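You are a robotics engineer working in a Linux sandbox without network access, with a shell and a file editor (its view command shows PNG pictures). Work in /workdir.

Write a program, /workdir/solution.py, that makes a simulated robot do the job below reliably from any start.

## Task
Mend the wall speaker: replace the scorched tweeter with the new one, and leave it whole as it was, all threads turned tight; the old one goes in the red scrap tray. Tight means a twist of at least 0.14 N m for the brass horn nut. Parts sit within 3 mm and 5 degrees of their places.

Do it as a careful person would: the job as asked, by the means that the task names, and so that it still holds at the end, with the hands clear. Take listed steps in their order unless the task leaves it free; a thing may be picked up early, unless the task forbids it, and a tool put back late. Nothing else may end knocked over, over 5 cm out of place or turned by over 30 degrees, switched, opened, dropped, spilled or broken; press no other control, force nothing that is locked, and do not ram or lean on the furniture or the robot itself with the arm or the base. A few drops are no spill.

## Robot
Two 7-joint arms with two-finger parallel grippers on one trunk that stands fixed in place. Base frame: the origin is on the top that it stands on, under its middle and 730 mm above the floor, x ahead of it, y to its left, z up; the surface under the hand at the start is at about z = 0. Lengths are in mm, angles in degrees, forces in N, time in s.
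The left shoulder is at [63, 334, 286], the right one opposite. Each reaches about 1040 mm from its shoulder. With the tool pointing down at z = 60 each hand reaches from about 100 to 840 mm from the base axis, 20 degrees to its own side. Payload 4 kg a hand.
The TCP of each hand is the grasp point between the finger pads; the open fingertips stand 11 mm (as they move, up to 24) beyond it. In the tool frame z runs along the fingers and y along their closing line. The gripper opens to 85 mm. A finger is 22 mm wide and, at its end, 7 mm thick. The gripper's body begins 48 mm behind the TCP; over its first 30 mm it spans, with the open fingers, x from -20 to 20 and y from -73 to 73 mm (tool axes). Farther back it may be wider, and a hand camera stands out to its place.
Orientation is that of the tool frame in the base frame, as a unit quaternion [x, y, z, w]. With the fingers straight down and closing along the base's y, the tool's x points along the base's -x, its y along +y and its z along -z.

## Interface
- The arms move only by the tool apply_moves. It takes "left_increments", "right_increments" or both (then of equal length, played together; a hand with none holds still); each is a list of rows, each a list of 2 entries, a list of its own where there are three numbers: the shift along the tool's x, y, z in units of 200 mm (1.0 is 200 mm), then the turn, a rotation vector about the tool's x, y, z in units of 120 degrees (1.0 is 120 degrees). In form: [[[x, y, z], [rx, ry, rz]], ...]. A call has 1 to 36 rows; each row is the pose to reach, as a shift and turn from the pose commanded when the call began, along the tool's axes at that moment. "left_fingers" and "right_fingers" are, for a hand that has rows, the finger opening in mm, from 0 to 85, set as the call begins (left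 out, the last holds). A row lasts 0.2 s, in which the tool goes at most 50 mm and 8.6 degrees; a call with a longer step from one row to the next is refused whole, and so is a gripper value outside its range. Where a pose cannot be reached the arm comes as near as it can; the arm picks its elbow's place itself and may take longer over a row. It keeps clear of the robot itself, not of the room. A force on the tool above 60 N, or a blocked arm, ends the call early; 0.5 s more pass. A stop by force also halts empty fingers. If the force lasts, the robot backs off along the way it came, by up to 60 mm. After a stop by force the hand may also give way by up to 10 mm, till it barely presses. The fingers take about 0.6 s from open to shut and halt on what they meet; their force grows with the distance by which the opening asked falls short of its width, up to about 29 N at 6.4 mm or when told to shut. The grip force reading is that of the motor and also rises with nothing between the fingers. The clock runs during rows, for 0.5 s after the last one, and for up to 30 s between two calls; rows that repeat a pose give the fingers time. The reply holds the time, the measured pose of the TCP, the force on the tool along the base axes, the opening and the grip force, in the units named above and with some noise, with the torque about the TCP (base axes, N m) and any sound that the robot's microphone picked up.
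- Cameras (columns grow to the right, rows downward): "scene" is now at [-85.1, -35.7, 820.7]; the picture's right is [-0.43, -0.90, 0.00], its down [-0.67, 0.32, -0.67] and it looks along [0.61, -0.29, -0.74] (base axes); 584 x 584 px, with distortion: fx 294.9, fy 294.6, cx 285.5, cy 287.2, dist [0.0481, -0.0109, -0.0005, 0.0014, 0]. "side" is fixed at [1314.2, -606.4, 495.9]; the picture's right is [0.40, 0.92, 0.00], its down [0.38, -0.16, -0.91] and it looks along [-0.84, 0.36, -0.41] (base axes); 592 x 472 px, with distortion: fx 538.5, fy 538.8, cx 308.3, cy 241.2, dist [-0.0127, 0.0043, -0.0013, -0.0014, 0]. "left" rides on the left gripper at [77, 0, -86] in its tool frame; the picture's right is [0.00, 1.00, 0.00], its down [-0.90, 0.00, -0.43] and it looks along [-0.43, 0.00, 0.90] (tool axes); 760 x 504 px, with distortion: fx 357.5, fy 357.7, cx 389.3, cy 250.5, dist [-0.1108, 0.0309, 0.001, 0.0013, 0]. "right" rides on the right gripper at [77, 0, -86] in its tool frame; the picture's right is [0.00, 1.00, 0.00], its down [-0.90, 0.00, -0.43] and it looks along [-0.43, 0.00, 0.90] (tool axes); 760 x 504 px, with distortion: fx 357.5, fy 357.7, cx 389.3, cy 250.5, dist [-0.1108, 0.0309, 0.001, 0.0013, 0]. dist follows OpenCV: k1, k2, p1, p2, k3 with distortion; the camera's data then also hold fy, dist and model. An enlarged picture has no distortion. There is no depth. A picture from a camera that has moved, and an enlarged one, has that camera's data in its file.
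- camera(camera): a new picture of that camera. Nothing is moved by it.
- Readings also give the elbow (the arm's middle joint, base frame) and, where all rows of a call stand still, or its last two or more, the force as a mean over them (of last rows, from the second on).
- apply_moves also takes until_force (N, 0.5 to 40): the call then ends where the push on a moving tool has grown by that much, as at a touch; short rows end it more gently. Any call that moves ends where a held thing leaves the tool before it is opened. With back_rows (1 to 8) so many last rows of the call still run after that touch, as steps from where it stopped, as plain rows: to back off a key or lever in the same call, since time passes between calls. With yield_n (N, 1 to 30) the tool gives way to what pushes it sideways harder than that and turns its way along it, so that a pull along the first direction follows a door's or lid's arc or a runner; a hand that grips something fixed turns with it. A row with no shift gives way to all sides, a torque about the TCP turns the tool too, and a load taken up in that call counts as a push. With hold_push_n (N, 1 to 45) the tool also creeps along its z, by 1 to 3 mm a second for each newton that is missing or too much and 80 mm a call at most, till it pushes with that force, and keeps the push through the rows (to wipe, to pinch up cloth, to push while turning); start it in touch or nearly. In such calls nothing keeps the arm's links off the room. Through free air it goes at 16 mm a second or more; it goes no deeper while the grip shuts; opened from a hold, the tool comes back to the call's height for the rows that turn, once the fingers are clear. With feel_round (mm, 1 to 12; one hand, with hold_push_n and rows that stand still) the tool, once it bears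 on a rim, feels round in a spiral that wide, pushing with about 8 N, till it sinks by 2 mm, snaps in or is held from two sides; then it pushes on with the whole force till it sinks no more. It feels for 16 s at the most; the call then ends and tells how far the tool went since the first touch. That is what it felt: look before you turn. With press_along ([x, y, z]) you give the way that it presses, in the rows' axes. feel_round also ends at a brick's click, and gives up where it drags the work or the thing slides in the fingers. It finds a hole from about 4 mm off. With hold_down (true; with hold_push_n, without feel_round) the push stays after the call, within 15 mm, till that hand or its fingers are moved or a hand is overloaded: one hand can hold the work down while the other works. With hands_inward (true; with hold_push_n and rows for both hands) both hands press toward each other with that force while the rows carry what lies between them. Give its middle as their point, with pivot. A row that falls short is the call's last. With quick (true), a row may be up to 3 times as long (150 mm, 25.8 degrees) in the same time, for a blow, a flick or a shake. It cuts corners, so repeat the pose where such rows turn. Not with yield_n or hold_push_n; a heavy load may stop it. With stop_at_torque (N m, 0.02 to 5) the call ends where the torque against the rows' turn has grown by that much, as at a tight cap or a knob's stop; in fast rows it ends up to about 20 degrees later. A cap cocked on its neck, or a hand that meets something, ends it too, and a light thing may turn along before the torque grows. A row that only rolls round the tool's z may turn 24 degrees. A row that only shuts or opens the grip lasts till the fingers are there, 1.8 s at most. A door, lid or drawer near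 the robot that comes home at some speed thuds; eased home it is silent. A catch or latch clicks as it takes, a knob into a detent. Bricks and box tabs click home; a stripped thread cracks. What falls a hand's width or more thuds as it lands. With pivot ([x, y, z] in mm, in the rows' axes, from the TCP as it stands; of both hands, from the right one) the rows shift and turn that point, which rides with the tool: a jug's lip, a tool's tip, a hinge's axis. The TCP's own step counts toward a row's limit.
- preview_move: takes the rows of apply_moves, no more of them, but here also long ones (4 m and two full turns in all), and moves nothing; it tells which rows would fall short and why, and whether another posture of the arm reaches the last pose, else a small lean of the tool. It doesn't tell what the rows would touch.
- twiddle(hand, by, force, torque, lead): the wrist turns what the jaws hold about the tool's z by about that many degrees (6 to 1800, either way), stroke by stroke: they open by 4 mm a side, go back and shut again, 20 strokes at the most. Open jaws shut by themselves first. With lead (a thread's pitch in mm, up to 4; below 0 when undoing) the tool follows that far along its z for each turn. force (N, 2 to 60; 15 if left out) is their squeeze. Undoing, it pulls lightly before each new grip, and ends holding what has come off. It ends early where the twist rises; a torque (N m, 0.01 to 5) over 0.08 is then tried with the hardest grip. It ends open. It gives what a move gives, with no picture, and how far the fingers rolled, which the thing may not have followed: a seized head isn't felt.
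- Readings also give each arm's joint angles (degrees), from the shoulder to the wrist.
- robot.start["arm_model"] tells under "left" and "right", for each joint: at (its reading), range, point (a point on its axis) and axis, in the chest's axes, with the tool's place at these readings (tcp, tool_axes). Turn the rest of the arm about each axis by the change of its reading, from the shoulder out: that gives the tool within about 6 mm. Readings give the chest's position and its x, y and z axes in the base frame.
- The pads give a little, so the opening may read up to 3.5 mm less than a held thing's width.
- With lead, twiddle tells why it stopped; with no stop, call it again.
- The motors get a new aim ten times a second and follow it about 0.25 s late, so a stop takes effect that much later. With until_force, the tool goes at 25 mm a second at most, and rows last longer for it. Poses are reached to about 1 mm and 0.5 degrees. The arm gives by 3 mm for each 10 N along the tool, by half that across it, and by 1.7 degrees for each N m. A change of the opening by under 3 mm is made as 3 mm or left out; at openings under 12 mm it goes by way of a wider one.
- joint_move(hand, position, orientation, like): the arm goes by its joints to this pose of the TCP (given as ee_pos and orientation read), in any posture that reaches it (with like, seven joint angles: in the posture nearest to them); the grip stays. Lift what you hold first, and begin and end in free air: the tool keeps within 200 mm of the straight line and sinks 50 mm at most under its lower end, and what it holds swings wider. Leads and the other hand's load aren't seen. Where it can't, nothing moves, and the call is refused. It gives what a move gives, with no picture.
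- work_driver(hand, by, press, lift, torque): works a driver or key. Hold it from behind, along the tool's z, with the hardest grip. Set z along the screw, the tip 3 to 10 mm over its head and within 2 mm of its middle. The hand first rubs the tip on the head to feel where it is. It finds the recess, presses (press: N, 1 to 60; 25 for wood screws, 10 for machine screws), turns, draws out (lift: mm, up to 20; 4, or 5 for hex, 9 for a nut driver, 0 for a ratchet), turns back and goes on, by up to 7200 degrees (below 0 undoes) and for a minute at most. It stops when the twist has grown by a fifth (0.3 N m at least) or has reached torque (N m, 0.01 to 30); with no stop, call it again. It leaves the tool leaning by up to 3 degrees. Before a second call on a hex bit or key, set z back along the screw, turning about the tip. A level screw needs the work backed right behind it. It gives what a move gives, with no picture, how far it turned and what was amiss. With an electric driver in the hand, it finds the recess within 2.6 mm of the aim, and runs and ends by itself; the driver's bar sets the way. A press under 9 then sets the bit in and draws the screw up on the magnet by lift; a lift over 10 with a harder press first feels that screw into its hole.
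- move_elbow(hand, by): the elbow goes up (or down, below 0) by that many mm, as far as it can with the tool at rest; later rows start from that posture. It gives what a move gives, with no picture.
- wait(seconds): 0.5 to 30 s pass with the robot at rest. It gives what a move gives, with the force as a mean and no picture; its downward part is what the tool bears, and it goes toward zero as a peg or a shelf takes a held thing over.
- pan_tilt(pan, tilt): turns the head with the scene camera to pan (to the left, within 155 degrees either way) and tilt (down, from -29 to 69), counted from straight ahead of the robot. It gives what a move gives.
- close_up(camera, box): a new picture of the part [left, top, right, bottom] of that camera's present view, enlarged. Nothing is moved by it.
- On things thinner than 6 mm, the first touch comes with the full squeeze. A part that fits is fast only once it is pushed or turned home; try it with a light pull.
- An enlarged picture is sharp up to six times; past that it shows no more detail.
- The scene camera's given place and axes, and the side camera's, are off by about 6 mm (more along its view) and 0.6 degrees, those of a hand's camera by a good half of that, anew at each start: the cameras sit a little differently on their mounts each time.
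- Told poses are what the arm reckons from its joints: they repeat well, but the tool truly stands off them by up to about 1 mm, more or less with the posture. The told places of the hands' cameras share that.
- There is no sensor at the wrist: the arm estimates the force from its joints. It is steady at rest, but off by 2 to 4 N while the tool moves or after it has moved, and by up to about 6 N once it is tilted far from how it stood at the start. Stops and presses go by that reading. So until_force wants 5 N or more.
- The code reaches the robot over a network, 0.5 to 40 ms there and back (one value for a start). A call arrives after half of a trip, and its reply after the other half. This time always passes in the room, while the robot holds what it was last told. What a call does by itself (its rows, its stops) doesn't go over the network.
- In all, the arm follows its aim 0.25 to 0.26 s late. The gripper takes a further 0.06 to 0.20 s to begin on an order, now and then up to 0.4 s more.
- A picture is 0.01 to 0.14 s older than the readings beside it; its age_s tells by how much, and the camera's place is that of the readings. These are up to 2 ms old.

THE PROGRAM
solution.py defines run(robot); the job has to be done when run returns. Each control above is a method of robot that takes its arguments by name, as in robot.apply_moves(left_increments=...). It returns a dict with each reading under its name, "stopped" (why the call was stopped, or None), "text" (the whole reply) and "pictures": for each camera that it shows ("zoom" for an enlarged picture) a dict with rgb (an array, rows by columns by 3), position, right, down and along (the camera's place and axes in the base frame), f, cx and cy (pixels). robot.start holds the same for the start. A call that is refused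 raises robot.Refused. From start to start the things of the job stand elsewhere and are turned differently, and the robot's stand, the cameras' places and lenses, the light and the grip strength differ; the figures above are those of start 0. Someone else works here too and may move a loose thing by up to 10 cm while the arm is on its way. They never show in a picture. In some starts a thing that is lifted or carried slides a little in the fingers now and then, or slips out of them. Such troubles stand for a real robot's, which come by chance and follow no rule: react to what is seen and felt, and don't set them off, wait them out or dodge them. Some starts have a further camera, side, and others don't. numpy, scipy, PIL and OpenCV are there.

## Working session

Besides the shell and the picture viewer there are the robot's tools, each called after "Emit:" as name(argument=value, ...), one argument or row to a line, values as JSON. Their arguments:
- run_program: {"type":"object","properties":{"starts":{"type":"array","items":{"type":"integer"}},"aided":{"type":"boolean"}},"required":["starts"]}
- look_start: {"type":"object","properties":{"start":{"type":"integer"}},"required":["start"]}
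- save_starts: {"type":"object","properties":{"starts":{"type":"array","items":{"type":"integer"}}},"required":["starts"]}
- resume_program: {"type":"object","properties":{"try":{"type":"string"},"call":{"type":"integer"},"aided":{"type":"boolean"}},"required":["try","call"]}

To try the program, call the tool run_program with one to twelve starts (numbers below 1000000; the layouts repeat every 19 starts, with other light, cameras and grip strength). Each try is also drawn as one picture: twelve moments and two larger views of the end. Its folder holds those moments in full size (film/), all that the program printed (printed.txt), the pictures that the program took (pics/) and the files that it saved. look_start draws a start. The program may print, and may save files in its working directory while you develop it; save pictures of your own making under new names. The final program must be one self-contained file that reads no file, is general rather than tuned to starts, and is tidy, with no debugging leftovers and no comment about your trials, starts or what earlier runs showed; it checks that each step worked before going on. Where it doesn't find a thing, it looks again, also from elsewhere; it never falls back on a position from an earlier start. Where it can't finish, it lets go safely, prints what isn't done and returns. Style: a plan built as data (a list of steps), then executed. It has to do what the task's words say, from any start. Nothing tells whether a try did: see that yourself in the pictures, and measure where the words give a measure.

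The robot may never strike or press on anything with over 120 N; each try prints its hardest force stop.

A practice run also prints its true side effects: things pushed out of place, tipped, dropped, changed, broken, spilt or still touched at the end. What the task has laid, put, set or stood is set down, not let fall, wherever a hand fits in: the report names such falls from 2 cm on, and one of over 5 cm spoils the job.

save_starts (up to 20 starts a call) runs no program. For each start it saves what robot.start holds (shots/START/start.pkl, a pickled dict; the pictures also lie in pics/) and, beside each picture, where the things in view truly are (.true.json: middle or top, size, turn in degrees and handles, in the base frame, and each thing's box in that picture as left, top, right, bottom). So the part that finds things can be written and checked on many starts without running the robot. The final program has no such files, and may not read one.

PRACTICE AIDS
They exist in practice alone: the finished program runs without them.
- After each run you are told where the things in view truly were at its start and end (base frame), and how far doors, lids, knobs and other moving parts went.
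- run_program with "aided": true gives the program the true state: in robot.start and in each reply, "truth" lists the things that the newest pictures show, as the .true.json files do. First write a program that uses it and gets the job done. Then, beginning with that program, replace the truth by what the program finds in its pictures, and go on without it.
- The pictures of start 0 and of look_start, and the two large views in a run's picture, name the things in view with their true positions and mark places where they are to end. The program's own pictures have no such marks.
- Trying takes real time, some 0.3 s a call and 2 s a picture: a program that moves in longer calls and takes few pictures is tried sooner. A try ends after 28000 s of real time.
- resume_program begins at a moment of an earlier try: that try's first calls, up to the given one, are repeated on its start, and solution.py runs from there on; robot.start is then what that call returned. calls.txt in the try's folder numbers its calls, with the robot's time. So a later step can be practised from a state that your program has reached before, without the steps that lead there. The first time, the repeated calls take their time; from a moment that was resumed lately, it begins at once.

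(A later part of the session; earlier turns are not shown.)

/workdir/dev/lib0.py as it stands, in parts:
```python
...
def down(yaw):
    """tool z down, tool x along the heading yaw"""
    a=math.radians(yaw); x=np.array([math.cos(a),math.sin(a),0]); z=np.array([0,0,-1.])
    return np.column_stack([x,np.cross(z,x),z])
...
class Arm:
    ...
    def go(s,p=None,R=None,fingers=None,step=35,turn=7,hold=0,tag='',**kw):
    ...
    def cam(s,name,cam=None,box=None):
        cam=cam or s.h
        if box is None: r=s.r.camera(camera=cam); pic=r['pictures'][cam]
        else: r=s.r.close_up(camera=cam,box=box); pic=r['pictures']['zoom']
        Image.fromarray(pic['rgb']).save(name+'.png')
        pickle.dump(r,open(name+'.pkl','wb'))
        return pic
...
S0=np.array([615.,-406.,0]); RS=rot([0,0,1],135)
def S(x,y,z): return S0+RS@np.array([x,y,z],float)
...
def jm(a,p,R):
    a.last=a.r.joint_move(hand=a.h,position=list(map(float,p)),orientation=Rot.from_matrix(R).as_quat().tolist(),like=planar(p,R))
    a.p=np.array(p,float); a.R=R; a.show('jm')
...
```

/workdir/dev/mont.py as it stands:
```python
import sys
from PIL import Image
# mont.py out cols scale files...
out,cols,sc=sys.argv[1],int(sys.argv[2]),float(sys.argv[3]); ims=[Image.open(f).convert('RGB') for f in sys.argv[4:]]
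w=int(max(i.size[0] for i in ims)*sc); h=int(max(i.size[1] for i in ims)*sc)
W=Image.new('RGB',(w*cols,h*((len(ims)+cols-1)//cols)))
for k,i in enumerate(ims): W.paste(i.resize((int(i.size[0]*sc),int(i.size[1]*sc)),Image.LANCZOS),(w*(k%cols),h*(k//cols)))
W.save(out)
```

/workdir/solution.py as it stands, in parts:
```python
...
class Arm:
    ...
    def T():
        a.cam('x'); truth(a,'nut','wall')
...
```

Emit:
resume_program(
  try="011_start0",
  call=343,
  aided=true,
)

```text
start 0: the program ran to its end; ended at 914 s after 14 calls; force stops 0; side effects: none; picture: runs/012_start0/film.png
truly, at the start (base frame, mm): new tweeter middle [801.0, -387.0, 29.0], turned 81.0 degrees; tweeter spacer ring middle [615.0, -406.0, 88.0], turned 135.0 degrees; horn plate middle [615.0, -406.0, 90.0], turned 135.0 degrees; brass horn nut middle [649.0, -372.0, 110.0], turned 135.0 degrees; brass horn nut middle [581.0, -440.0, 110.0], turned 135.0 degrees; tweeter guard middle [615.0, -406.0, 98.0], turned 135.0 degrees; scorched tweeter middle [615.0, -406.0, 73.0], turned 135.0 degrees; horn scrap top [408.0, -271.0, 14.0], turned 135.0 degrees; speaker leaflet middle [466.0, -595.0, 173.0], turned 135.0 degrees; repair work board middle [581.0, -479.0, 20.0], turned 135.0 degrees; red scrap tray middle [408.0, -271.0, 25.0], turned 135.0 degrees; wall speaker middle [663.0, -454.0, 61.0], turned 135.0 degrees
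truly, at the end (base frame, mm): new tweeter middle [801.0, -387.0, 29.0], turned 81.0 degrees; tweeter spacer ring middle [708.0, -344.0, 16.0], turned 167.0 degrees; horn plate middle [609.0, -410.0, 90.0], turned 136.0 degrees; brass horn nut middle [668.0, -269.0, 22.0], turned 131.0 degrees; brass horn nut middle [577.0, -444.0, 110.0], turned -85.0 degrees; tweeter guard middle [589.0, -240.0, 47.0], turned 137.0 degrees; scorched tweeter middle [610.0, -409.0, 73.0], turned 136.0 degrees; horn scrap top [408.0, -271.0, 14.0], turned 135.0 degrees; wall speaker middle [659.0, -457.0, 61.0], turned 136.0 degrees; repair work board middle [582.0, -479.0, 20.0], turned 135.0 degrees; speaker leaflet middle [466.0, -595.0, 173.0], turned 135.0 degrees; red scrap tray middle [408.0, -271.0, 25.0], turned 135.0 degrees
roll t 840.4 p [ -0.   53.  166.9] F [0.7, 1.5, -0.5] Tz -0.24 o 31.2 g 0.1 q [-46, 63, -81, 77, 60, 89, -21] 
tw {'by': 90, 'force': 20, 'lead': 1.0, 'torque': 0.2} t 853.0 p [  0.5  53.4 136.7] F [0.9, 0.7, -1.3] Tz -0.07 o 32.4 g 0.1 q [-45, 62, -73, 80, 57, 82, -37] STOP
   >> fingers rolled: 12.0 | strokes: 2 | stopped: the twist at the wrist rose to the torque asked for {'fingers rolled': 12.0, 'strokes': 2}
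   yaw -9.278695314302503
[(-78.0, [577.0, -444.0, 110.0]), (136.0, [659.0, -456.0, 61.0])]
tw {'by': 90, 'force': 20, 'lead': 1.0, 'torque': 0.25} t 863.6 p [  0.3  53.2 136.7] F [-0.4, 0.3, -1.0] Tz -0.04 o 31.2 g 0.1 q [-45, 61, -72, 80, 56, 81, -39] STOP
   >> fingers rolled: 2.0 | strokes: 2 | stopped: the twist at the wrist rose to the torque asked for {'fingers rolled': 2.0, 'strokes': 2}
   yaw -12.393900605668177
[(-80.0, [577.0, -444.0, 110.0]), (136.0, [659.0, -456.0, 61.0])]
tw {'by': 90, 'force': 20, 'lead': 1.0, 'torque': 0.3} t 874.8 p [  0.4  53.3 136.7] F [0.1, 0.5, -0.8] Tz -0.02 o 31.2 g 0.0 q [-44, 60, -70, 79, 54, 80, -42] STOP
   >> fingers rolled: 2.0 | strokes: 2 | stopped: the twist at the wrist rose to the torque asked for {'fingers rolled': 2.0, 'strokes': 2}
   yaw -16.09080363665123
[(-82.0, [577.0, -444.0, 110.0]), (136.0, [659.0, -456.0, 61.0])]
tw {'by': 90, 'force': 20, 'lead': 1.0, 'torque': 0.35} t 890.8 p [ -0.4  53.2 136.4] F [0.3, 0.2, 1.6] Tz -0.04 o 31.2 g 0.1 q [-26, 42, -23, 81, 17, 62, -72] 
   >> fingers rolled: 90.0 | strokes: 2 {'fingers rolled': 90.0, 'strokes': 2}
   yaw -71.30148520543568
[(-83.0, [577.0, -444.0, 110.0]), (136.0, [659.0, -457.0, 61.0])]
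tw {'by': 90, 'force': 20, 'lead': 1.0, 'torque': 0.45} t 899.5 p [  0.6  53.7 136.1] F [0.6, 0.1, 0.3] Tz -0.04 o 31.9 g 0.1 q [0, 41, 22, 82, -16, 62, -136] 
   >> fingers rolled: 90.0 | strokes: 2 {'fingers rolled': 90.0, 'strokes': 2}
   yaw -161.2088342922907
[(-84.0, [577.0, -444.0, 110.0]), (136.0, [659.0, -457.0, 61.0])]
tw {'by': 90, 'force': 20, 'lead': 1.0, 'torque': 0.6} t 913.7 p [  0.4  53.2 136.1] F [0.8, 0.5, 0.7] Tz -0.2 o 31.7 g 0.1 q [8, 44, 37, 82, -28, 65, -157] 
   >> fingers rolled: 90.0 | strokes: 2 {'fingers rolled': 90.0, 'strokes': 2}
   yaw 169.10024944058313
[(-85.0, [577.0, -444.0, 110.0]), (136.0, [659.0, -457.0, 61.0])]
```

```bash
cd /workdir; cat > /tmp/x.py <<'E'
import pickle,glob,numpy as np
from scipy.spatial.transform import Rotation as Rot
np.set_printoptions(suppress=True,precision=2)
def X(r):
    p=r['pictures']['right']; R=Rot.from_quat(r['right_orientation']).as_matrix()
    Rc=np.column_stack([p['right'],p['down'],p['along']])
    N=np.array([[0,-np.cos(.4443),-np.sin(.4443)],[1,0,0],[0,-np.sin(.4443),np.cos(.4443)]])
    return np.r_[R.T@(p['position']-r['right_ee_pos']),Rot.from_matrix(R.T@Rc@N.T).as_rotvec(degrees=True)]
A=np.array([X(r) for r in (pickle.load(open(f,'rb')) for f in glob.glob('runs/*/*.pkl')) if 'right' in r['pictures']]); print(len(A),A.mean(0),A.std(0))
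A=np.array([X(pickle.load(open(f'shots/{s}/start.pkl','rb'))) for s in range(19)]); print(A.mean(0),A.std(0))
E
python3 /tmp/x.py; cat > dev/t1.py <<'E'
def run(robot):
    a=Arm(robot); D=down(45)
    try:
        a.go([a.p[0],a.p[1],a.p[2]+45],step=4,yield_n=3,tag='up')
        a.go([a.p[0],a.p[1],410],tag='up')
        jm(a,[560,-300,380],D); a.go(hold=2); a.cam('o0')
        c=RS.T@(np.array([t for t in a.last.get('truth',[]) + robot.camera(camera='right')['truth'] if 'guard' in t['name']][0]['centre'])-S0)
        for i,(x,y,z,yaw) in enumerate([(-40,-50,300,45),(-30,-10,200,45),(-30,-10,200,-45),(-30,-10,200,-135),(-30,-10,200,110),(0,0,165,45)]):
            p=S(c[0]+x,c[1]+y,z)
            if i in (2,3,4,5): jm(a,p,down(yaw))
            a.go(p,down(yaw),hold=2); a.cam('c%d'%i)
    finally: pass
E
cat dev/lib0.py dev/t1.py > solution.py
```

```text
Traceback (most recent call last):
  File "/tmp/x.py", line 9, in <module>
    A=np.array([X(r) for r in (pickle.load(open(f,'rb')) for f in glob.glob('runs/*/*.pkl')) if 'right' in r['pictures']]); print(len(A),A.mean(0),A.std(0))
                ~^^^
  File "/tmp/x.py", line 5, in X
    p=r['pictures']['right']; R=Rot.from_quat(r['right_orientation']).as_matrix()
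                                              ~^^^^^^^^^^^^^^^^^^^^^
KeyError: 'right_orientation'
```

Emit:
run_program(
  starts=[0,2,8,11,14,29],
  aided=true,
)

```text
start 0: the program ran to its end; ended at 52 s after 22 calls; force stops 0; side effects: none; picture: runs/013_start0/film.png
truly, at the start (base frame, mm): new tweeter middle [801.0, -387.0, 29.0], turned 81.0 degrees; tweeter spacer ring middle [615.0, -406.0, 88.0], turned 135.0 degrees; horn plate middle [615.0, -406.0, 90.0], turned 135.0 degrees; brass horn nut middle [649.0, -372.0, 110.0], turned 135.0 degrees; brass horn nut middle [581.0, -440.0, 110.0], turned 135.0 degrees; tweeter guard middle [615.0, -406.0, 98.0], turned 135.0 degrees; scorched tweeter middle [615.0, -406.0, 73.0], turned 135.0 degrees; horn scrap top [408.0, -271.0, 14.0], turned 135.0 degrees; speaker leaflet middle [466.0, -595.0, 173.0], turned 135.0 degrees; repair work board middle [581.0, -479.0, 20.0], turned 135.0 degrees; red scrap tray middle [408.0, -271.0, 25.0], turned 135.0 degrees; wall speaker middle [663.0, -454.0, 61.0], turned 135.0 degrees
truly, at the end (base frame, mm): new tweeter middle [801.0, -387.0, 29.0], turned 81.0 degrees; tweeter spacer ring middle [615.0, -406.0, 88.0], turned 135.0 degrees; horn plate middle [615.0, -406.0, 90.0], turned 135.0 degrees; brass horn nut middle [649.0, -372.0, 110.0], turned 135.0 degrees; brass horn nut middle [581.0, -440.0, 110.0], turned 135.0 degrees; tweeter guard middle [615.0, -406.0, 98.0], turned 135.0 degrees; scorched tweeter middle [615.0, -406.0, 73.0], turned 135.0 degrees; horn scrap top [408.0, -271.0, 14.0], turned 135.0 degrees; wall speaker middle [663.0, -454.0, 61.0], turned 135.0 degrees; repair work board middle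 [581.0, -479.0, 20.0], turned 135.0 degrees; speaker leaflet middle [466.0, -595.0, 173.0], turned 135.0 degrees; red scrap tray middle [408.0, -271.0, 25.0], turned 135.0 degrees
up t 3.0 p [ 97.4 198.1 425.3] F [-0.6, 1.1, -1.6] Tz -0.09 o 85.2 g 0.1 q [7, 9, 38, 77, -6, 96, -150] 
up t 3.7 p [ 97.2 198.1 409.5] F [0.7, 0.5, -0.3] Tz -0.03 o 85.2 g 0.1 q [7, 9, 38, 80, -6, 93, -150] 
jm t 14.0 p [113.8 -36.5 379.8] F [0.3, 0.4, -1.5] Tz -0.1 o 85.2 g 0.0 q [2, 27, -2, 58, 1, 95, 41] 
jm t 24.6 p [-30.   -9.9 199.7] F [0.1, 0.6, 0.7] Tz -0.12 o 85.2 g 0.0 q [-8, 43, 2, 62, -1, 74, -35] 
jm t 31.2 p [-30.3  -9.9 199.9] F [0.0, -0.3, -0.6] Tz -0.13 o 85.2 g 0.0 q [-8, 43, 1, 63, -1, 74, -126] 
jm t 45.5 p [-29.9 -10.1 199.7] F [-0.4, 0.2, -0.6] Tz 0.15 o 85.2 g 0.0 q [-9, 43, 0, 63, 0, 74, 119] 
jm t 50.8 p [  0.1   0.4 165.4] F [-0.6, 0.2, -0.6] Tz -0.07 o 85.2 g 0.1 q [-8, 41, 0, 74, 0, 66, 53]

start 2: the program ran to its end; ended at 48 s after 22 calls; force stops 0; side effects: none; picture: runs/013_start2/film.png
truly, at the start (base frame, mm): new tweeter middle [910.0, -657.0, 29.0], turned 5.0 degrees; tweeter spacer ring middle [615.0, -406.0, 88.0], turned 135.0 degrees; horn plate middle [615.0, -406.0, 90.0], turned 135.0 degrees; brass horn nut middle [649.0, -372.0, 110.0], turned 135.0 degrees; brass horn nut middle [581.0, -440.0, 110.0], turned 135.0 degrees; tweeter guard middle [615.0, -406.0, 98.0], turned 135.0 degrees; scorched tweeter middle [615.0, -406.0, 73.0], turned 135.0 degrees; horn scrap top [408.0, -271.0, 14.0], turned 135.0 degrees; red scrap tray middle [408.0, -271.0, 25.0], turned 135.0 degrees; speaker leaflet middle [466.0, -595.0, 173.0], turned 135.0 degrees; repair work board middle [581.0, -479.0, 20.0], turned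 135.0 degrees
truly, at the end (base frame, mm): new tweeter middle [910.0, -657.0, 29.0], turned 5.0 degrees; tweeter spacer ring middle [615.0, -406.0, 88.0], turned 135.0 degrees; horn plate middle [615.0, -406.0, 90.0], turned 135.0 degrees; brass horn nut middle [649.0, -372.0, 110.0], turned 135.0 degrees; brass horn nut middle [581.0, -440.0, 110.0], turned 135.0 degrees; tweeter guard middle [615.0, -406.0, 98.0], turned 135.0 degrees; scorched tweeter middle [615.0, -406.0, 73.0], turned 135.0 degrees; horn scrap top [408.0, -271.0, 14.0], turned 135.0 degrees; wall speaker middle [663.0, -454.0, 61.0], turned 135.0 degrees; repair work board middle [581.0, -479.0, 20.0], turned 135.0 degrees; speaker leaflet middle [466.0, -595.0, 173.0], turned 135.0 degrees; red scrap tray middle [408.0, -271.0, 25.0], turned 135.0 degrees
up t 3.0 p [267.4 215.2 318.8] F [1.2, -1.1, -0.5] Tz -0.23 o 85.2 g 0.1 q [87, -40, 49, 116, 29, 92, 134] 
up t 4.1 p [267.1 214.7 410.4] F [2.5, 0.2, -1.1] Tz 0.03 o 85.2 g 0.1 q [87, -36, 44, 100, 25, 106, 138] 
jm t 9.6 p [113.8 -36.3 379.7] F [0.4, -0.9, -0.3] Tz 0.08 o 85.2 g 0.0 q [3, 27, 0, 58, 0, 95, 42] 
jm t 20.4 p [-29.9  -9.8 199.6] F [1.0, -0.5, -1.1] Tz 0.05 o 85.2 g 0.0 q [-8, 43, 2, 62, -1, 74, -35] 
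jm t 27.0 p [-30.2 -10.  200. ] F [1.0, -0.7, -0.9] Tz 0.12 o 85.2 g 0.0 q [-8, 43, 1, 63, -1, 74, -125] 
jm t 41.4 p [-30.2 -10.1 200. ] F [1.0, -0.9, -0.5] Tz 0.0 o 85.2 g 0.0 q [-9, 43, 0, 63, 0, 74, 119] 
jm t 46.7 p [ -0.1  -0.4 165.3] F [0.9, -1.3, -0.1] Tz -0.04 o 85.2 g 0.0 q [-8, 41, 0, 74, 0, 66, 53]

start 8: the program ran to its end; ended at 52 s after 22 calls; force stops 0; side effects: none; picture: runs/013_start8/film.png
truly, at the start (base frame, mm): new tweeter middle [780.0, -658.0, 29.0], turned 15.0 degrees; tweeter spacer ring middle [615.0, -406.0, 88.0], turned 135.0 degrees; horn plate middle [615.0, -406.0, 90.0], turned 135.0 degrees; brass horn nut middle [649.0, -372.0, 110.0], turned 135.0 degrees; brass horn nut middle [581.0, -440.0, 110.0], turned 135.0 degrees; tweeter guard middle [615.0, -406.0, 98.0], turned 135.0 degrees; scorched tweeter middle [615.0, -406.0, 73.0], turned 135.0 degrees; horn scrap top [408.0, -271.0, 14.0], turned 135.0 degrees; speaker leaflet middle [468.0, -590.0, 173.0], turned 137.0 degrees; repair work board middle [581.0, -479.0, 20.0], turned 135.0 degrees; red scrap tray middle [408.0, -271.0, 25.0], turned 135.0 degrees; wall speaker middle [663.0, -454.0, 61.0], turned 135.0 degrees
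truly, at the end (base frame, mm): new tweeter middle [780.0, -658.0, 29.0], turned 15.0 degrees; tweeter spacer ring middle [615.0, -406.0, 88.0], turned 135.0 degrees; horn plate middle [615.0, -406.0, 90.0], turned 135.0 degrees; brass horn nut middle [649.0, -372.0, 110.0], turned 135.0 degrees; brass horn nut middle [581.0, -440.0, 110.0], turned 135.0 degrees; tweeter guard middle [615.0, -406.0, 98.0], turned 135.0 degrees; scorched tweeter middle [615.0, -406.0, 73.0], turned 135.0 degrees; horn scrap top [408.0, -271.0, 14.0], turned 135.0 degrees; wall speaker middle [663.0, -454.0, 61.0], turned 135.0 degrees; repair work board middle [581.0, -479.0, 20.0], turned 135.0 degrees; speaker leaflet middle [468.0, -590.0, 173.0], turned 137.0 degrees; red scrap tray middle [408.0, -271.0, 25.0], turned 135.0 degrees
up t 3.0 p [ 20.  277.7 320.1] F [0.4, 1.1, -0.7] Tz 0.02 o 85.1 g 0.0 q [-24, 17, 18, 85, -5, 79, -138] 
up t 4.1 p [ 19.6 277.8 409.6] F [0.5, 0.9, -1.1] Tz 0.06 o 85.1 g 0.0 q [-24, 16, 19, 69, -5, 95, -138] 
jm t 13.8 p [114.  -35.9 380.1] F [-0.4, 0.3, -0.5] Tz 0.03 o 85.1 g 0.0 q [3, 26, -1, 59, 0, 95, 41] 
jm t 24.5 p [-30.   -9.9 199.9] F [1.1, 1.3, -0.5] Tz 0.0 o 85.1 g 0.0 q [-8, 43, 2, 63, -2, 74, -35] 
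jm t 31.1 p [-30.2 -10.3 199.9] F [-0.2, 0.3, -0.7] Tz 0.01 o 85.1 g 0.0 q [-8, 43, 2, 63, -1, 74, -126] 
jm t 45.4 p [-30.2 -10.  199.8] F [0.5, -0.2, 0.3] Tz 0.0 o 85.1 g 0.1 q [-10, 43, -2, 63, 1, 74, 118] 
jm t 50.8 p [ -0.1  -0.1 164.8] F [0.0, -0.3, -0.4] Tz 0.12 o 85.1 g 0.1 q [-8, 41, 0, 74, 0, 66, 53]

start 11: the program ran to its end; ended at 54 s after 22 calls; force stops 0; side effects: none; picture: runs/013_start11/film.png
truly, at the start (base frame, mm): new tweeter middle [784.0, -691.0, 29.0], turned 115.0 degrees; tweeter spacer ring middle [650.0, -442.0, 88.0], turned 135.0 degrees; horn plate middle [650.0, -442.0, 90.0], turned 135.0 degrees; brass horn nut middle [684.0, -408.0, 110.0], turned 135.0 degrees; brass horn nut middle [616.0, -476.0, 110.0], turned 135.0 degrees; tweeter guard middle [650.0, -442.0, 98.0], turned 135.0 degrees; scorched tweeter middle [650.0, -442.0, 73.0], turned 135.0 degrees; horn scrap top [443.0, -306.0, 14.0], turned 135.0 degrees; speaker leaflet middle [501.0, -630.0, 173.0], turned 135.0 degrees; repair work board middle [617.0, -515.0, 20.0], turned 135.0 degrees; red scrap tray middle [443.0, -306.0, 25.0], turned 135.0 degrees
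truly, at the end (base frame, mm): new tweeter middle [784.0, -691.0, 29.0], turned 115.0 degrees; tweeter spacer ring middle [650.0, -442.0, 88.0], turned 135.0 degrees; horn plate middle [650.0, -442.0, 90.0], turned 135.0 degrees; brass horn nut middle [684.0, -408.0, 110.0], turned 135.0 degrees; brass horn nut middle [616.0, -476.0, 110.0], turned 135.0 degrees; tweeter guard middle [650.0, -442.0, 98.0], turned 135.0 degrees; scorched tweeter middle [650.0, -442.0, 73.0], turned 135.0 degrees; horn scrap top [443.0, -306.0, 14.0], turned 135.0 degrees; wall speaker middle [698.0, -490.0, 61.0], turned 135.0 degrees; repair work board middle [617.0, -515.0, 20.0], turned 135.0 degrees; speaker leaflet middle [501.0, -630.0, 173.0], turned 135.0 degrees; red scrap tray middle [443.0, -306.0, 25.0], turned 135.0 degrees
up t 3.0 p [ 99.1 257.4 394.1] F [0.0, 0.9, -0.4] Tz 0.01 o 85.2 g 0.1 q [-9, 6, 26, 85, -2, 90, -145] 
up t 3.8 p [ 98.7 257.2 409.9] F [1.4, 0.2, -0.2] Tz -0.02 o 85.2 g 0.0 q [-9, 6, 26, 82, -2, 93, -145] 
jm t 13.8 p [113.8 -35.9 379.6] F [-0.8, -0.2, 0.0] Tz 0.13 o 85.2 g 0.2 q [3, 26, -1, 59, 1, 95, 41] 
jm t 26.6 p [-80.3  -9.1 200.3] F [2.2, 0.0, 0.9] Tz -0.09 o 85.2 g 0.1 q [-12, 50, -1, 49, 1, 81, -34] 
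jm t 33.1 p [-80.1  -9.  200.2] F [-0.4, -0.3, -0.6] Tz 0.13 o 85.2 g 0.0 q [-11, 49, 1, 50, 0, 81, -123] 
jm t 47.4 p [-80.5  -9.6 200. ] F [0.1, 0.1, -0.6] Tz 0.04 o 85.2 g 0.1 q [-13, 50, -3, 50, 2, 81, 120] 
jm t 52.7 p [-50.6   0.4 164.6] F [1.3, 0.5, 0.8] Tz 0.07 o 85.2 g 0.1 q [-11, 46, 0, 62, 0, 71, 56]

start 14: the program ran to its end; ended at 52 s after 22 calls; force stops 0; side effects: none; picture: runs/013_start14/film.png
truly, at the start (base frame, mm): new tweeter middle [887.0, -575.0, 29.0], turned 136.0 degrees; tweeter spacer ring middle [615.0, -406.0, 88.0], turned 135.0 degrees; horn plate middle [615.0, -406.0, 90.0], turned 135.0 degrees; brass horn nut middle [649.0, -372.0, 110.0], turned 135.0 degrees; brass horn nut middle [581.0, -440.0, 110.0], turned 135.0 degrees; tweeter guard middle [615.0, -406.0, 98.0], turned 135.0 degrees; scorched tweeter middle [615.0, -406.0, 73.0], turned 135.0 degrees; horn scrap top [408.0, -271.0, 14.0], turned 135.0 degrees; speaker leaflet middle [464.0, -600.0, 173.0], turned 137.0 degrees; repair work board middle [581.0, -479.0, 20.0], turned 135.0 degrees; wall speaker middle [663.0, -454.0, 61.0], turned 135.0 degrees; red scrap tray middle [408.0, -271.0, 25.0], turned 135.0 degrees
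truly, at the end (base frame, mm): new tweeter middle [887.0, -575.0, 29.0], turned 136.0 degrees; tweeter spacer ring middle [615.0, -406.0, 88.0], turned 135.0 degrees; horn plate middle [615.0, -406.0, 90.0], turned 135.0 degrees; brass horn nut middle [649.0, -372.0, 110.0], turned 135.0 degrees; brass horn nut middle [581.0, -440.0, 110.0], turned 135.0 degrees; tweeter guard middle [615.0, -406.0, 98.0], turned 135.0 degrees; scorched tweeter middle [615.0, -406.0, 73.0], turned 135.0 degrees; horn scrap top [408.0, -271.0, 14.0], turned 135.0 degrees; wall speaker middle [663.0, -454.0, 61.0], turned 135.0 degrees; repair work board middle [581.0, -479.0, 20.0], turned 135.0 degrees; speaker leaflet middle [464.0, -600.0, 173.0], turned 137.0 degrees; red scrap tray middle [408.0, -271.0, 25.0], turned 135.0 degrees
up t 3.0 p [-16.8 290.3 331.3] F [-0.1, -1.0, -4.8] Tz -0.23 o 85.1 g 0.2 q [-30, 22, 14, 76, -5, 84, -137] 
up t 4.1 p [-16.3 289.8 410. ] F [0.9, 1.5, -2.9] Tz -0.17 o 85.1 g 0.1 q [-30, 22, 15, 61, -5, 98, -137] 
jm t 13.8 p [113.8 -36.3 379.7] F [-1.4, -1.5, -1.6] Tz -0.04 o 85.1 g 0.0 q [2, 26, -2, 59, 1, 95, 41] 
jm t 24.6 p [-29.7 -10.  200. ] F [-0.2, -1.4, -3.1] Tz -0.08 o 85.1 g 0.1 q [-8, 43, 1, 63, -1, 74, -36] 
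jm t 31.2 p [-29.6 -10.3 199.6] F [-0.6, 0.9, -2.1] Tz -0.02 o 85.1 g 0.1 q [-9, 43, 0, 63, 0, 74, -126] 
jm t 45.5 p [-30.  -10.2 199.5] F [0.0, -0.5, -2.2] Tz -0.14 o 85.1 g 0.2 q [-9, 43, -1, 63, 0, 74, 118] 
jm t 51.0 p [  0.1   0.6 165.4] F [0.5, 0.4, -1.7] Tz -0.06 o 85.1 g 0.0 q [-8, 41, 0, 74, 0, 66, 53]

start 29: the program ran to its end; ended at 52 s after 22 calls; force stops 0; side effects: none; picture: runs/013_start29/film.png
truly, at the start (base frame, mm): new tweeter middle [837.0, -633.0, 29.0], turned -57.0 degrees; tweeter spacer ring middle [614.0, -407.0, 88.0], turned 135.0 degrees; horn plate middle [614.0, -407.0, 90.0], turned 135.0 degrees; brass horn nut middle [648.0, -373.0, 110.0], turned 135.0 degrees; brass horn nut middle [581.0, -441.0, 110.0], turned 135.0 degrees; tweeter guard middle [614.0, -407.0, 98.0], turned 135.0 degrees; scorched tweeter middle [614.0, -407.0, 73.0], turned 135.0 degrees; horn scrap top [408.0, -271.0, 14.0], turned 135.0 degrees; speaker leaflet middle [465.0, -595.0, 173.0], turned 135.0 degrees; repair work board middle [581.0, -479.0, 20.0], turned 135.0 degrees; red scrap tray middle [408.0, -271.0, 25.0], turned 135.0 degrees; wall speaker middle [663.0, -455.0, 61.0], turned 135.0 degrees
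truly, at the end (base frame, mm): new tweeter middle [837.0, -633.0, 29.0], turned -57.0 degrees; tweeter spacer ring middle [614.0, -407.0, 88.0], turned 135.0 degrees; horn plate middle [614.0, -407.0, 90.0], turned 135.0 degrees; brass horn nut middle [648.0, -373.0, 110.0], turned 135.0 degrees; brass horn nut middle [581.0, -441.0, 110.0], turned 135.0 degrees; tweeter guard middle [614.0, -407.0, 98.0], turned 135.0 degrees; scorched tweeter middle [614.0, -407.0, 73.0], turned 135.0 degrees; horn scrap top [408.0, -271.0, 14.0], turned 135.0 degrees; wall speaker middle [663.0, -455.0, 61.0], turned 135.0 degrees; repair work board middle [581.0, -479.0, 20.0], turned 135.0 degrees; speaker leaflet middle [465.0, -595.0, 173.0], turned 135.0 degrees; red scrap tray middle [408.0, -271.0, 25.0], turned 135.0 degrees
up t 3.0 p [ 94.8 174.7 404. ] F [1.0, 0.6, -1.0] Tz -0.16 o 85.1 g 0.1 q [29, 14, 64, 80, -11, 93, -148] 
up t 3.7 p [ 95.5 174.4 410.3] F [1.1, 0.8, -2.1] Tz -0.15 o 85.1 g 0.0 q [29, 14, 64, 78, -11, 94, -148] 
jm t 13.9 p [113.8 -36.1 379.7] F [0.2, 1.3, -2.1] Tz -0.11 o 85.1 g 0.0 q [4, 27, 1, 58, 0, 95, 42] 
jm t 24.6 p [-30.3  -8.8 199.8] F [-0.1, 1.5, -0.8] Tz -0.21 o 85.1 g 0.1 q [-9, 43, 1, 63, -1, 74, -36] 
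jm t 31.2 p [-29.8  -8.8 199.8] F [0.0, 1.2, -1.8] Tz -0.09 o 85.1 g 0.2 q [-9, 43, 1, 63, 0, 74, -126] 
jm t 45.5 p [-30.1  -8.9 200.3] F [1.7, 0.7, -1.5] Tz -0.05 o 85.1 g 0.1 q [-10, 43, -2, 63, 2, 74, 118] 
jm t 50.9 p [ -0.    1.4 164.9] F [1.6, 1.6, -2.5] Tz 0.0 o 85.1 g 0.1 q [-8, 41, 1, 74, 0, 66, 54]
```

```bash
cd /workdir; sed -i '/glob.glob/d' /tmp/x.py; python3 /tmp/x.py; python3 -c "
import pickle
r=pickle.load(open('runs/013_start0/c1.pkl','rb')); print(list(r)); print(r['text'][:300])
r=pickle.load(open('runs/007_start0/r0z.pkl','rb')); print({k:v for k,v in r['pictures']['zoom'].items() if k!='rgb'})
r=pickle.load(open('runs/007_start0/r0.pkl','rb')); print({k:v for k,v in r['pictures']['right'].items() if k!='rgb'})
"; cd runs; python3 ../dev/mont.py /tmp/a.png 3 0.8 013_start2/o0.png 013_start8/o0.png 013_start11/o0.png 013_start14/c1.png 013_start29/c2.png 013_start2/c3.png
```

```text
[ 76.75  -0.22 -86.22  -0.01  -0.06   0.01] [0.74 0.48 0.14 0.07 0.08 0.05]
['stopped', 'text', 'taken', 'truth', 'pictures']
taken
{'position': array([ 667.9, -352.7,  236.2]), 'right': array([ 0.7082, -0.706 , -0.0025]), 'down': array([-0.6371, -0.6406,  0.4288]), 'along': array([-0.3044, -0.302 , -0.9034]), 'f': 1101.3, 'cx': 378.3, 'cy': 381.3, 'age_s': 0.033}
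{'position': array([ 668.1, -352.7,  236. ]), 'right': array([ 0.7085, -0.7057, -0.0051]), 'down': array([-0.636 , -0.6418,  0.4286]), 'along': array([-0.3058, -0.3004, -0.9035]), 'f': 357.5, 'cx': 389.3, 'cy': 250.5, 'fy': 357.7, 'dist': array([-0.1108,  0.0309,  0.001 ,  0.0013,  0.    ]), 'model': 'radial', 'age_s': 0.046}
```

View /tmp/a.png

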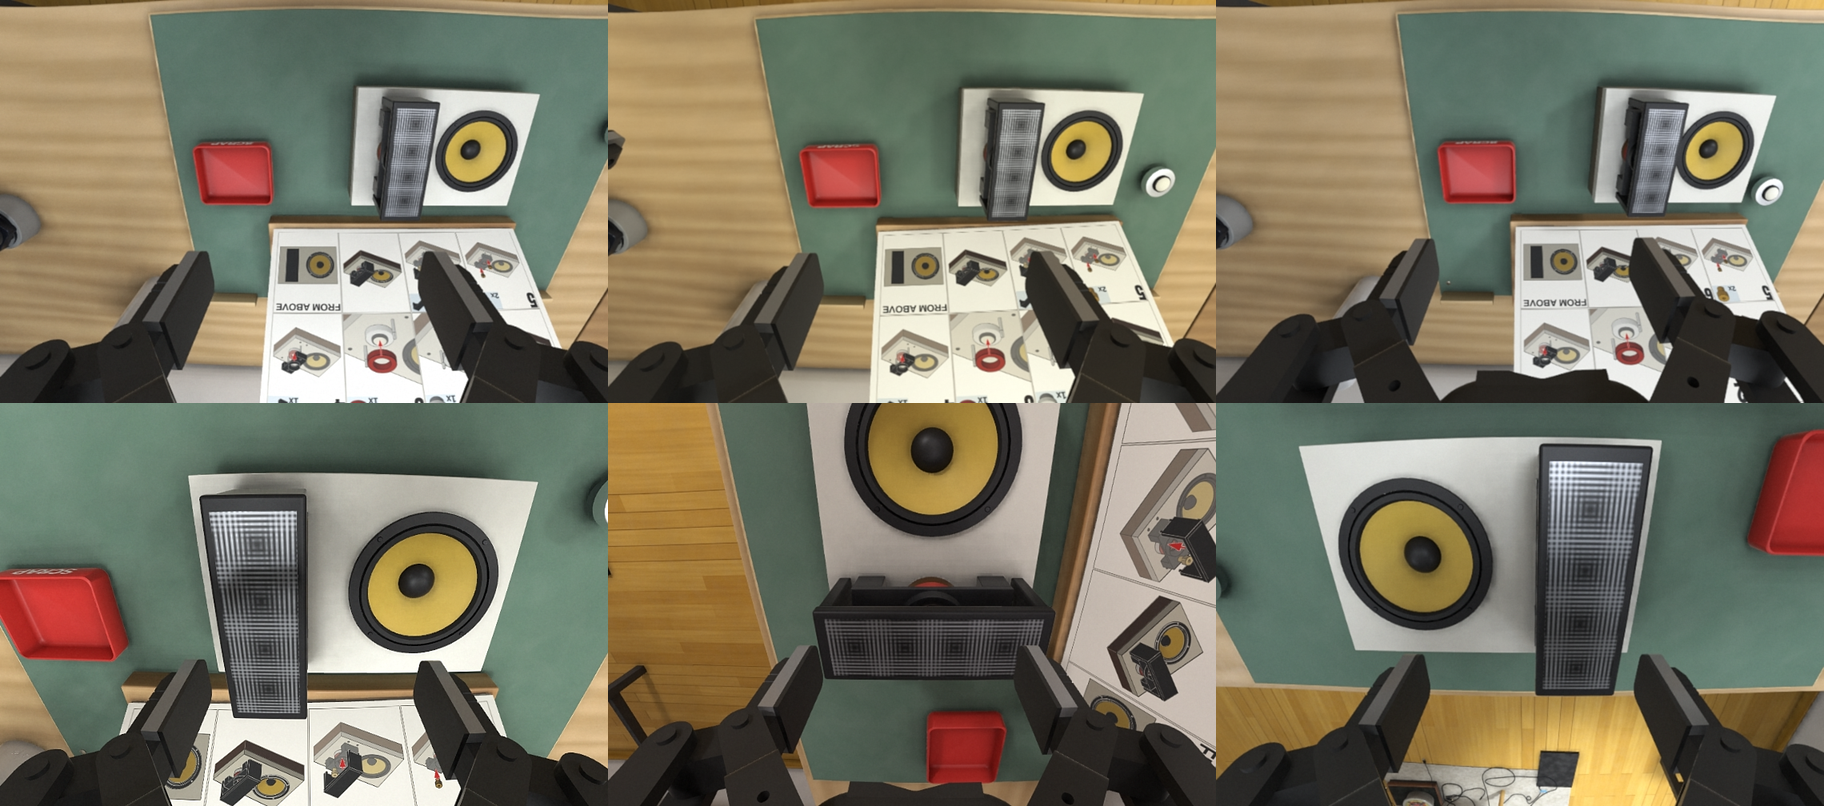

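```bash
cd /workdir; sed -i "s/pickle.dump(r,open(name+'.pkl','wb'))/r['read']={k:v for k,v in s.last.items() if k.startswith('right')}; pickle.dump(r,open(name+'.pkl','wb'))/" dev/lib0.py; cat > dev/t1.py <<'E'
def X(r,p):
    R=Rot.from_quat(r['right_orientation']).as_matrix()
    Rc=np.column_stack([p['right'],p['down'],p['along']])
    N=np.array([[0,-np.cos(.4443),-np.sin(.4443)],[1,0,0],[0,-np.sin(.4443),np.cos(.4443)]])
    return np.round(np.r_[R.T@(p['position']-r['right_ee_pos']),Rot.from_matrix(R.T@Rc@N.T).as_rotvec(degrees=True)],2)
def run(robot):
    a=Arm(robot); D=down(45)
    for i,(x,y,z,yaw) in enumerate([(0,0,200,45),(0,0,200,45),(0,-30,200,45),(0,-30,200,0),(100,-30,200,-45),(200,-100,200,-100)]):
        a.go(S(x,y,z),down(yaw),hold=3); p=a.cam('c%d'%i); r1=a.last; r2=robot.wait(seconds=0.5); p2=robot.camera(camera='right')['pictures']['right']
        print(X(r1,p),X(r2,p2),r1['right_ee_pos'],r2['right_ee_pos'],p['position'],p2['position'])
E
cat dev/lib0.py dev/t1.py > solution.py
```

```text
(no output)
```

Emit:
resume_program(
  try="013_start0",
  call=22,
)

```text
start 0: the program ran to its end; ended at 71 s after 24 calls; force stops 0; side effects: none; picture: runs/014_start0/film.png
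truly, at the start (base frame, mm): new tweeter middle [801.0, -387.0, 29.0], turned 81.0 degrees; tweeter spacer ring middle [615.0, -406.0, 88.0], turned 135.0 degrees; horn plate middle [615.0, -406.0, 90.0], turned 135.0 degrees; brass horn nut middle [649.0, -372.0, 110.0], turned 135.0 degrees; brass horn nut middle [581.0, -440.0, 110.0], turned 135.0 degrees; tweeter guard middle [615.0, -406.0, 98.0], turned 135.0 degrees; scorched tweeter middle [615.0, -406.0, 73.0], turned 135.0 degrees; horn scrap top [408.0, -271.0, 14.0], turned 135.0 degrees; speaker leaflet middle [466.0, -595.0, 173.0], turned 135.0 degrees; repair work board middle [581.0, -479.0, 20.0], turned 135.0 degrees; red scrap tray middle [408.0, -271.0, 25.0], turned 135.0 degrees; wall speaker middle [663.0, -454.0, 61.0], turned 135.0 degrees
truly, at the end (base frame, mm): new tweeter middle [801.0, -387.0, 29.0], turned 81.0 degrees; tweeter spacer ring middle [615.0, -406.0, 88.0], turned 135.0 degrees; horn plate middle [615.0, -406.0, 90.0], turned 135.0 degrees; brass horn nut middle [649.0, -372.0, 110.0], turned 135.0 degrees; brass horn nut middle [581.0, -440.0, 110.0], turned 135.0 degrees; tweeter guard middle [615.0, -406.0, 98.0], turned 135.0 degrees; scorched tweeter middle [615.0, -406.0, 73.0], turned 135.0 degrees; horn scrap top [408.0, -271.0, 14.0], turned 135.0 degrees; red scrap tray middle [408.0, -271.0, 25.0], turned 135.0 degrees; wall speaker middle [663.0, -454.0, 61.0], turned 135.0 degrees; repair work board middle [581.0, -479.0, 20.0], turned 135.0 degrees; speaker leaflet middle [466.0, -595.0, 173.0], turned 135.0 degrees
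[ 76.04   0.21 -86.22   0.16   0.    -0.02] [ 76.17  -0.16 -86.16   0.07  -0.05  -0.12] [615.3, -405.4, 200.0] [615.3, -405.5, 199.8] [ 669.3 -352.   286.3] [ 669.3 -352.   286.1]
[ 76.17  -0.16 -86.16   0.07  -0.05  -0.12] [ 76.17  -0.16 -86.16   0.07  -0.05  -0.12] [615.3, -405.5, 199.8] [615.3, -405.5, 199.8] [ 669.3 -352.   286.1] [ 669.3 -352.   286.1]
[ 76.23  -0.3  -86.5    0.04   0.05  -0.02] [ 76.46  -0.31 -86.26   0.06  -0.04  -0.02] [636.8, -384.6, 199.1] [636.8, -384.7, 199.4] [ 690.8 -330.8  285.6] [ 690.8 -330.8  285.8]
[ 76.5    0.22 -86.2    0.08  -0.08  -0.05] [ 76.5    0.22 -86.2    0.07  -0.07  -0.06] [636.5, -384.2, 200.0] [636.5, -384.2, 200.1] [ 713.  -384.9  286.2] [ 713.  -384.9  286.3]
[ 76.6    0.76 -86.26   0.09  -0.07   0.  ] [ 76.6    0.76 -86.36   0.08  -0.08  -0.01] [565.7, -313.4, 200.0] [565.7, -313.4, 199.8] [ 619.  -368.2  286.4] [ 619.  -368.2  286.3]
[ 77.19   0.52 -86.    -0.01  -0.09   0.01] [ 77.07   0.44 -86.     0.01  -0.09  -0.  ] [545.3, -193.3, 199.5] [545.3, -193.4, 199.6] [ 531.3 -269.1  285.6] [ 531.4 -269.1  285.7]
```

```bash
cd /workdir; cat > dev/v0.py <<'E'
import math, pickle, glob, numpy as np, cv2
from scipy.spatial.transform import Rotation
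from scipy.optimize import least_squares
from scipy import ndimage
np.set_printoptions(suppress=True,precision=2,linewidth=170)
def pose(at=(0,0,0),rot=None):
    T=np.eye(4); T[:3,3]=at
    if rot is not None: T[:3,:3]=rot
    return T
def turn(x=0,y=0,z=0): return Rotation.from_rotvec([x,y,z],degrees=True).as_matrix()
def step(v): return pose(v[:3],turn(*v[3:6]))
inv=np.linalg.inv
def apply(T,P): return np.asarray(P,float)@T[:3,:3].T+T[:3,3]
MOUNT=pose((77,0,-86.2),turn(y=-25.5)@turn(z=90))
class Shot:
    def __init__(s,pic):
        s.rgb=pic['rgb']; s.img=cv2.GaussianBlur(s.rgb.astype(np.float32),(0,0),0.8)
        ax=Rotation.from_matrix(np.column_stack([pic['right'],pic['down'],pic['along']])).as_matrix()
        s.tool=pose(pic['position'],ax)@inv(MOUNT)
        s.f=np.array([pic['f'],pic.get('fy',pic['f'])]); s.c=np.array([pic['cx'],pic['cy']]); s.dist=np.array(pic.get('dist',np.zeros(5)),float)
    def px(s,P,mount,lens=(0,0,0,0)):
        q=apply(inv(s.tool@mount),P); x,y=q[:,0]/q[:,2],q[:,1]/q[:,2]; r=x*x+y*y; k1,k2,p1,p2,_=s.dist
        if k1: k1=k1+lens[3]
        g=1+k1*r+k2*r*r
        return np.column_stack([x*g+2*p1*x*y+p2*(r+2*x*x),y*g+p1*(r+2*y*y)+2*p2*x*y])*s.f*(1+lens[0]/100)+s.c+lens[1:3]
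def load(f):
    r=pickle.load(open(f,'rb')); return Shot(list(r['pictures'].values())[0])
def line(a,b,n):
    a,b=np.array(a,float),np.array(b,float); t=np.linspace(.06,.94,n)[:,None]
    return np.hstack([a+(b-a)*t,np.tile((b-a)/np.linalg.norm(b-a),(n,1))])
def circle(x,y,z,r,n):
    t=np.linspace(0,2*np.pi,n,endpoint=False)
    return np.column_stack([x+r*np.cos(t),y+r*np.sin(t),z+0*t,-np.sin(t),np.cos(t),0*t])
def rect(x0,x1,y0,y1,z,n):
    c=[(x0,y0,z),(x1,y0,z),(x1,y1,z),(x0,y1,z)]
    return np.vstack([line(c[i],c[(i+1)%4],n) for i in range(4)])
def match(shot,u,nrm,reach,sign,mix=(1/3,1/3,1/3)):
    t=np.arange(-reach-1,reach+1.01,.5); g=u[:,None,:]+nrm[:,None,:]*t[None,:,None]
    prof=cv2.remap(shot.img,g[...,0].astype(np.float32),g[...,1].astype(np.float32),cv2.INTER_CUBIC,borderMode=cv2.BORDER_REPLICATE)
    d=prof[:,2:]-prof[:,:-2]; t=t[1:-1]
    e=np.where(np.reshape(sign,(-1,1))==0,np.linalg.norm(d,axis=2)/1.7,d@np.array(mix)*np.reshape(sign,(-1,1)))
    peak=(e[:,1:-1]>=e[:,:-2])&(e[:,1:-1]>e[:,2:])
    k=np.argmax(np.where(peak,e[:,1:-1],0)*np.exp(-.5*(t[1:-1]/reach)**2),1)+1; i=np.arange(len(u))
    a,b,c=e[i,k-1],e[i,k],e[i,k+1]
    return t[k]+.25*(a-c)/np.minimum(a-2*b+c,-1e-6),np.where(peak[i,k-1],b,0)
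def hid_box(eye,P,lo,hi):
    d=P-eye; d=np.where(abs(d)<1e-9,1e-9,d); a,b=(np.array(lo)-eye)/d,(np.array(hi)-eye)/d
    n,f=np.minimum(a,b).max(1),np.maximum(a,b).min(1)
    return (n<f)&(n<0.999)&(f>0)
E
cat > dev/cal.py <<'E'
from v0 import *
import sys
def model(g):
    E=[rect(-193-g[0],57+g[0],-85-g[0],85+g[0],70,30),circle(g[1],0,g[2],g[3],70),circle(g[1],0,g[4],g[5],60),rect(-g[6],g[6],-g[7],g[7],134+g[8],16)]
    sign=np.concatenate([np.full(len(e),s) for e,s in zip(E,(1,-1,1,1))]); grp=np.concatenate([np.full(len(e),i) for i,e in enumerate(E)])
    return np.vstack(E),sign,grp
g0=np.array([0,-112,72,60,70,44,23,66,0.])
def fit(run,xy,free_g=False,free_l=False,g=g0,names=('c0','c1','c2','c3','c4','c5'),draw=False):
    shots=[load(f'{run}/{n}.pkl') for n in names]
    p=np.r_[np.zeros(6),xy,135,g,np.zeros(4),np.zeros(3)]
    free=list(range(9))+(list(range(9,18)) if free_g else [])+(list(range(18,22)) if free_l else [])+[22,23,24]
    def un(p): return MOUNT@step(p[:6]),pose((p[6],p[7],0),turn(z=p[8]))
    def world(p,d=0):
        E,sign,grp=model(p[9:18]); P=E[:,:3]+d*E[:,3:]; P[grp==3]=apply(pose((p[22],p[23],0),turn(z=p[24])),P[grp==3]); return apply(un(p)[1],P)
    for reach in (16,12,6,4,3,2):
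        M,T=un(p); obs=[]; E,sign,grp=model(p[9:18])
        for s in shots:
            W=world(p); u=s.px(W,M,p[18:22]); t=s.px(world(p,.5),M,p[18:22])-u; n=np.column_stack([t[:,1],-t[:,0]]); n/=np.linalg.norm(n,axis=1)[:,None]
            eye=apply(inv(T),(s.tool@M)[:3,3]); ok=(u>8).all(1)&(u<[752,496]).all(1)&(~hid_box(eye,E[:,:3],(-30,-79,71),(30,79,136))|(grp==3))
            Wt=apply(inv(s.tool),W); et=M[:3,3]
            for sg in (1,-1): ok&=~hid_box(et,Wt,(-14,40 if sg>0 else -62,-50),(14,62 if sg>0 else -40,14))&~hid_box(et,Wt,(-24,10 if sg>0 else -78,-120),(24,78 if sg>0 else -10,-24))
            off,st=match(s,u,n,reach,sign); ok&=st>5
            obs.append((s,ok,u+n*off[:,None],n))
        def res(q,split=False):
            P=p.copy(); P[free]=q; W=world(P); M=un(P)[0]
            r=[((s.px(W,M,P[18:22])-m)*n).sum(1)[ok] for s,ok,m,n in obs]
            return r if split else np.concatenate(r)
        p[free]=least_squares(res,p[free],loss='cauchy',f_scale=max(.4,reach/8),max_nfev=15).x
    r=res(p[free],True)
    print(run[-8:],'mount',(M[:3,3]-MOUNT[:3,3]),p[3:6],'pose',p[6:9],'guard',p[22:],'lens',p[18:22],'mad',np.array([np.median(abs(x)) for x in r]))
    if free_g: print('    g',p[9:18])
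    if draw:
        for i,(s,ok,m,n) in enumerate(obs):
            im=s.rgb[...,::-1].copy()
            for q,o in zip(s.px(world(p),M,p[18:22]),ok): cv2.circle(im,tuple(np.round(q).astype(int).tolist()),1,(0,0,255) if o else (255,0,0),-1)
            cv2.imwrite(f'/tmp/d{i}.png',im)
    return un(p)
XY={0:(615,-406),2:(615,-406),8:(615,-406),11:(650,-442),14:(615,-406),29:(614,-407)}
if __name__=='__main__':
    for s,xy in XY.items(): fit(f'../runs/013_start{s}',xy,True,draw=s==0)
E
cd dev; time python3 cal.py; python3 mont.py /tmp/a.png 2 1 /tmp/d1.png /tmp/d2.png
```

```text
3_start0 mount [-0.47 -4.65 -1.03] [-0.05  0.29 -0.28] pose [ 614.17 -405.51  135.29] guard [-0.04  0.13 -0.01] lens [0. 0. 0. 0.] mad [0.11 0.12 0.11 0.09 0.14 0.1 ]
    g [   0.03 -120.08   72.4    61.23   69.44   44.99   20.65   67.97    1.54]
3_start2 mount [-2.85 -1.51  5.43] [ 0.06 -0.15 -0.37] pose [ 613.99 -405.61  135.46] guard [-0.    0.26  0.01] lens [0. 0. 0. 0.] mad [0.14 0.13 0.14 0.11 0.11 0.15]
    g [   0.03 -120.1    72.28   61.14   69.39   45.08   20.72   68.07    1.22]
3_start8 mount [-2.39 -1.8   4.64] [0.2  0.09 0.02] pose [ 614.16 -406.79  135.41] guard [ 0.02  0.09 -0.02] lens [0. 0. 0. 0.] mad [0.16 0.14 0.08 0.12 0.22 0.16]
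    g [  -0.04 -119.84   72.4    61.07   69.67   45.04   20.64   67.82    1.66]
_start11 mount [-1.56 -3.79 -4.14] [-0.16  0.46  0.24] pose [ 651.16 -442.08  135.08] guard [ 0.39  0.22 -0.02] lens [0. 0. 0. 0.] mad [0.2  0.3  0.17 0.14 0.26 0.15]
    g [   0.13 -120.04   72.22   61.2    69.24   45.2    20.87   68.26    0.82]
_start14 mount [ 0.41 -0.13  5.8 ] [-0.22 -0.08 -0.08] pose [ 615.29 -407.06  134.79] guard [ 0.15  0.11 -0.01] lens [0. 0. 0. 0.] mad [0.14 0.18 0.12 0.09 0.13 0.13]
    g [  -0.05 -119.93   72.48   61.2    69.51   44.97   20.64   68.01    1.22]
_start29 mount [-1.51  1.49 -1.71] [ 0.2  -0.31  0.13] pose [ 614.27 -406.23  134.99] guard [ 0.02  0.26 -0.04] lens [0. 0. 0. 0.] mad [0.15 0.12 0.21 0.15 0.18 0.16]
    g [  -0.29 -119.78   72.33   61.07   69.54   44.88   20.62   67.83    1.05]
real	0m4.435s
user	0m8.055s
sys	0m0.164s
```

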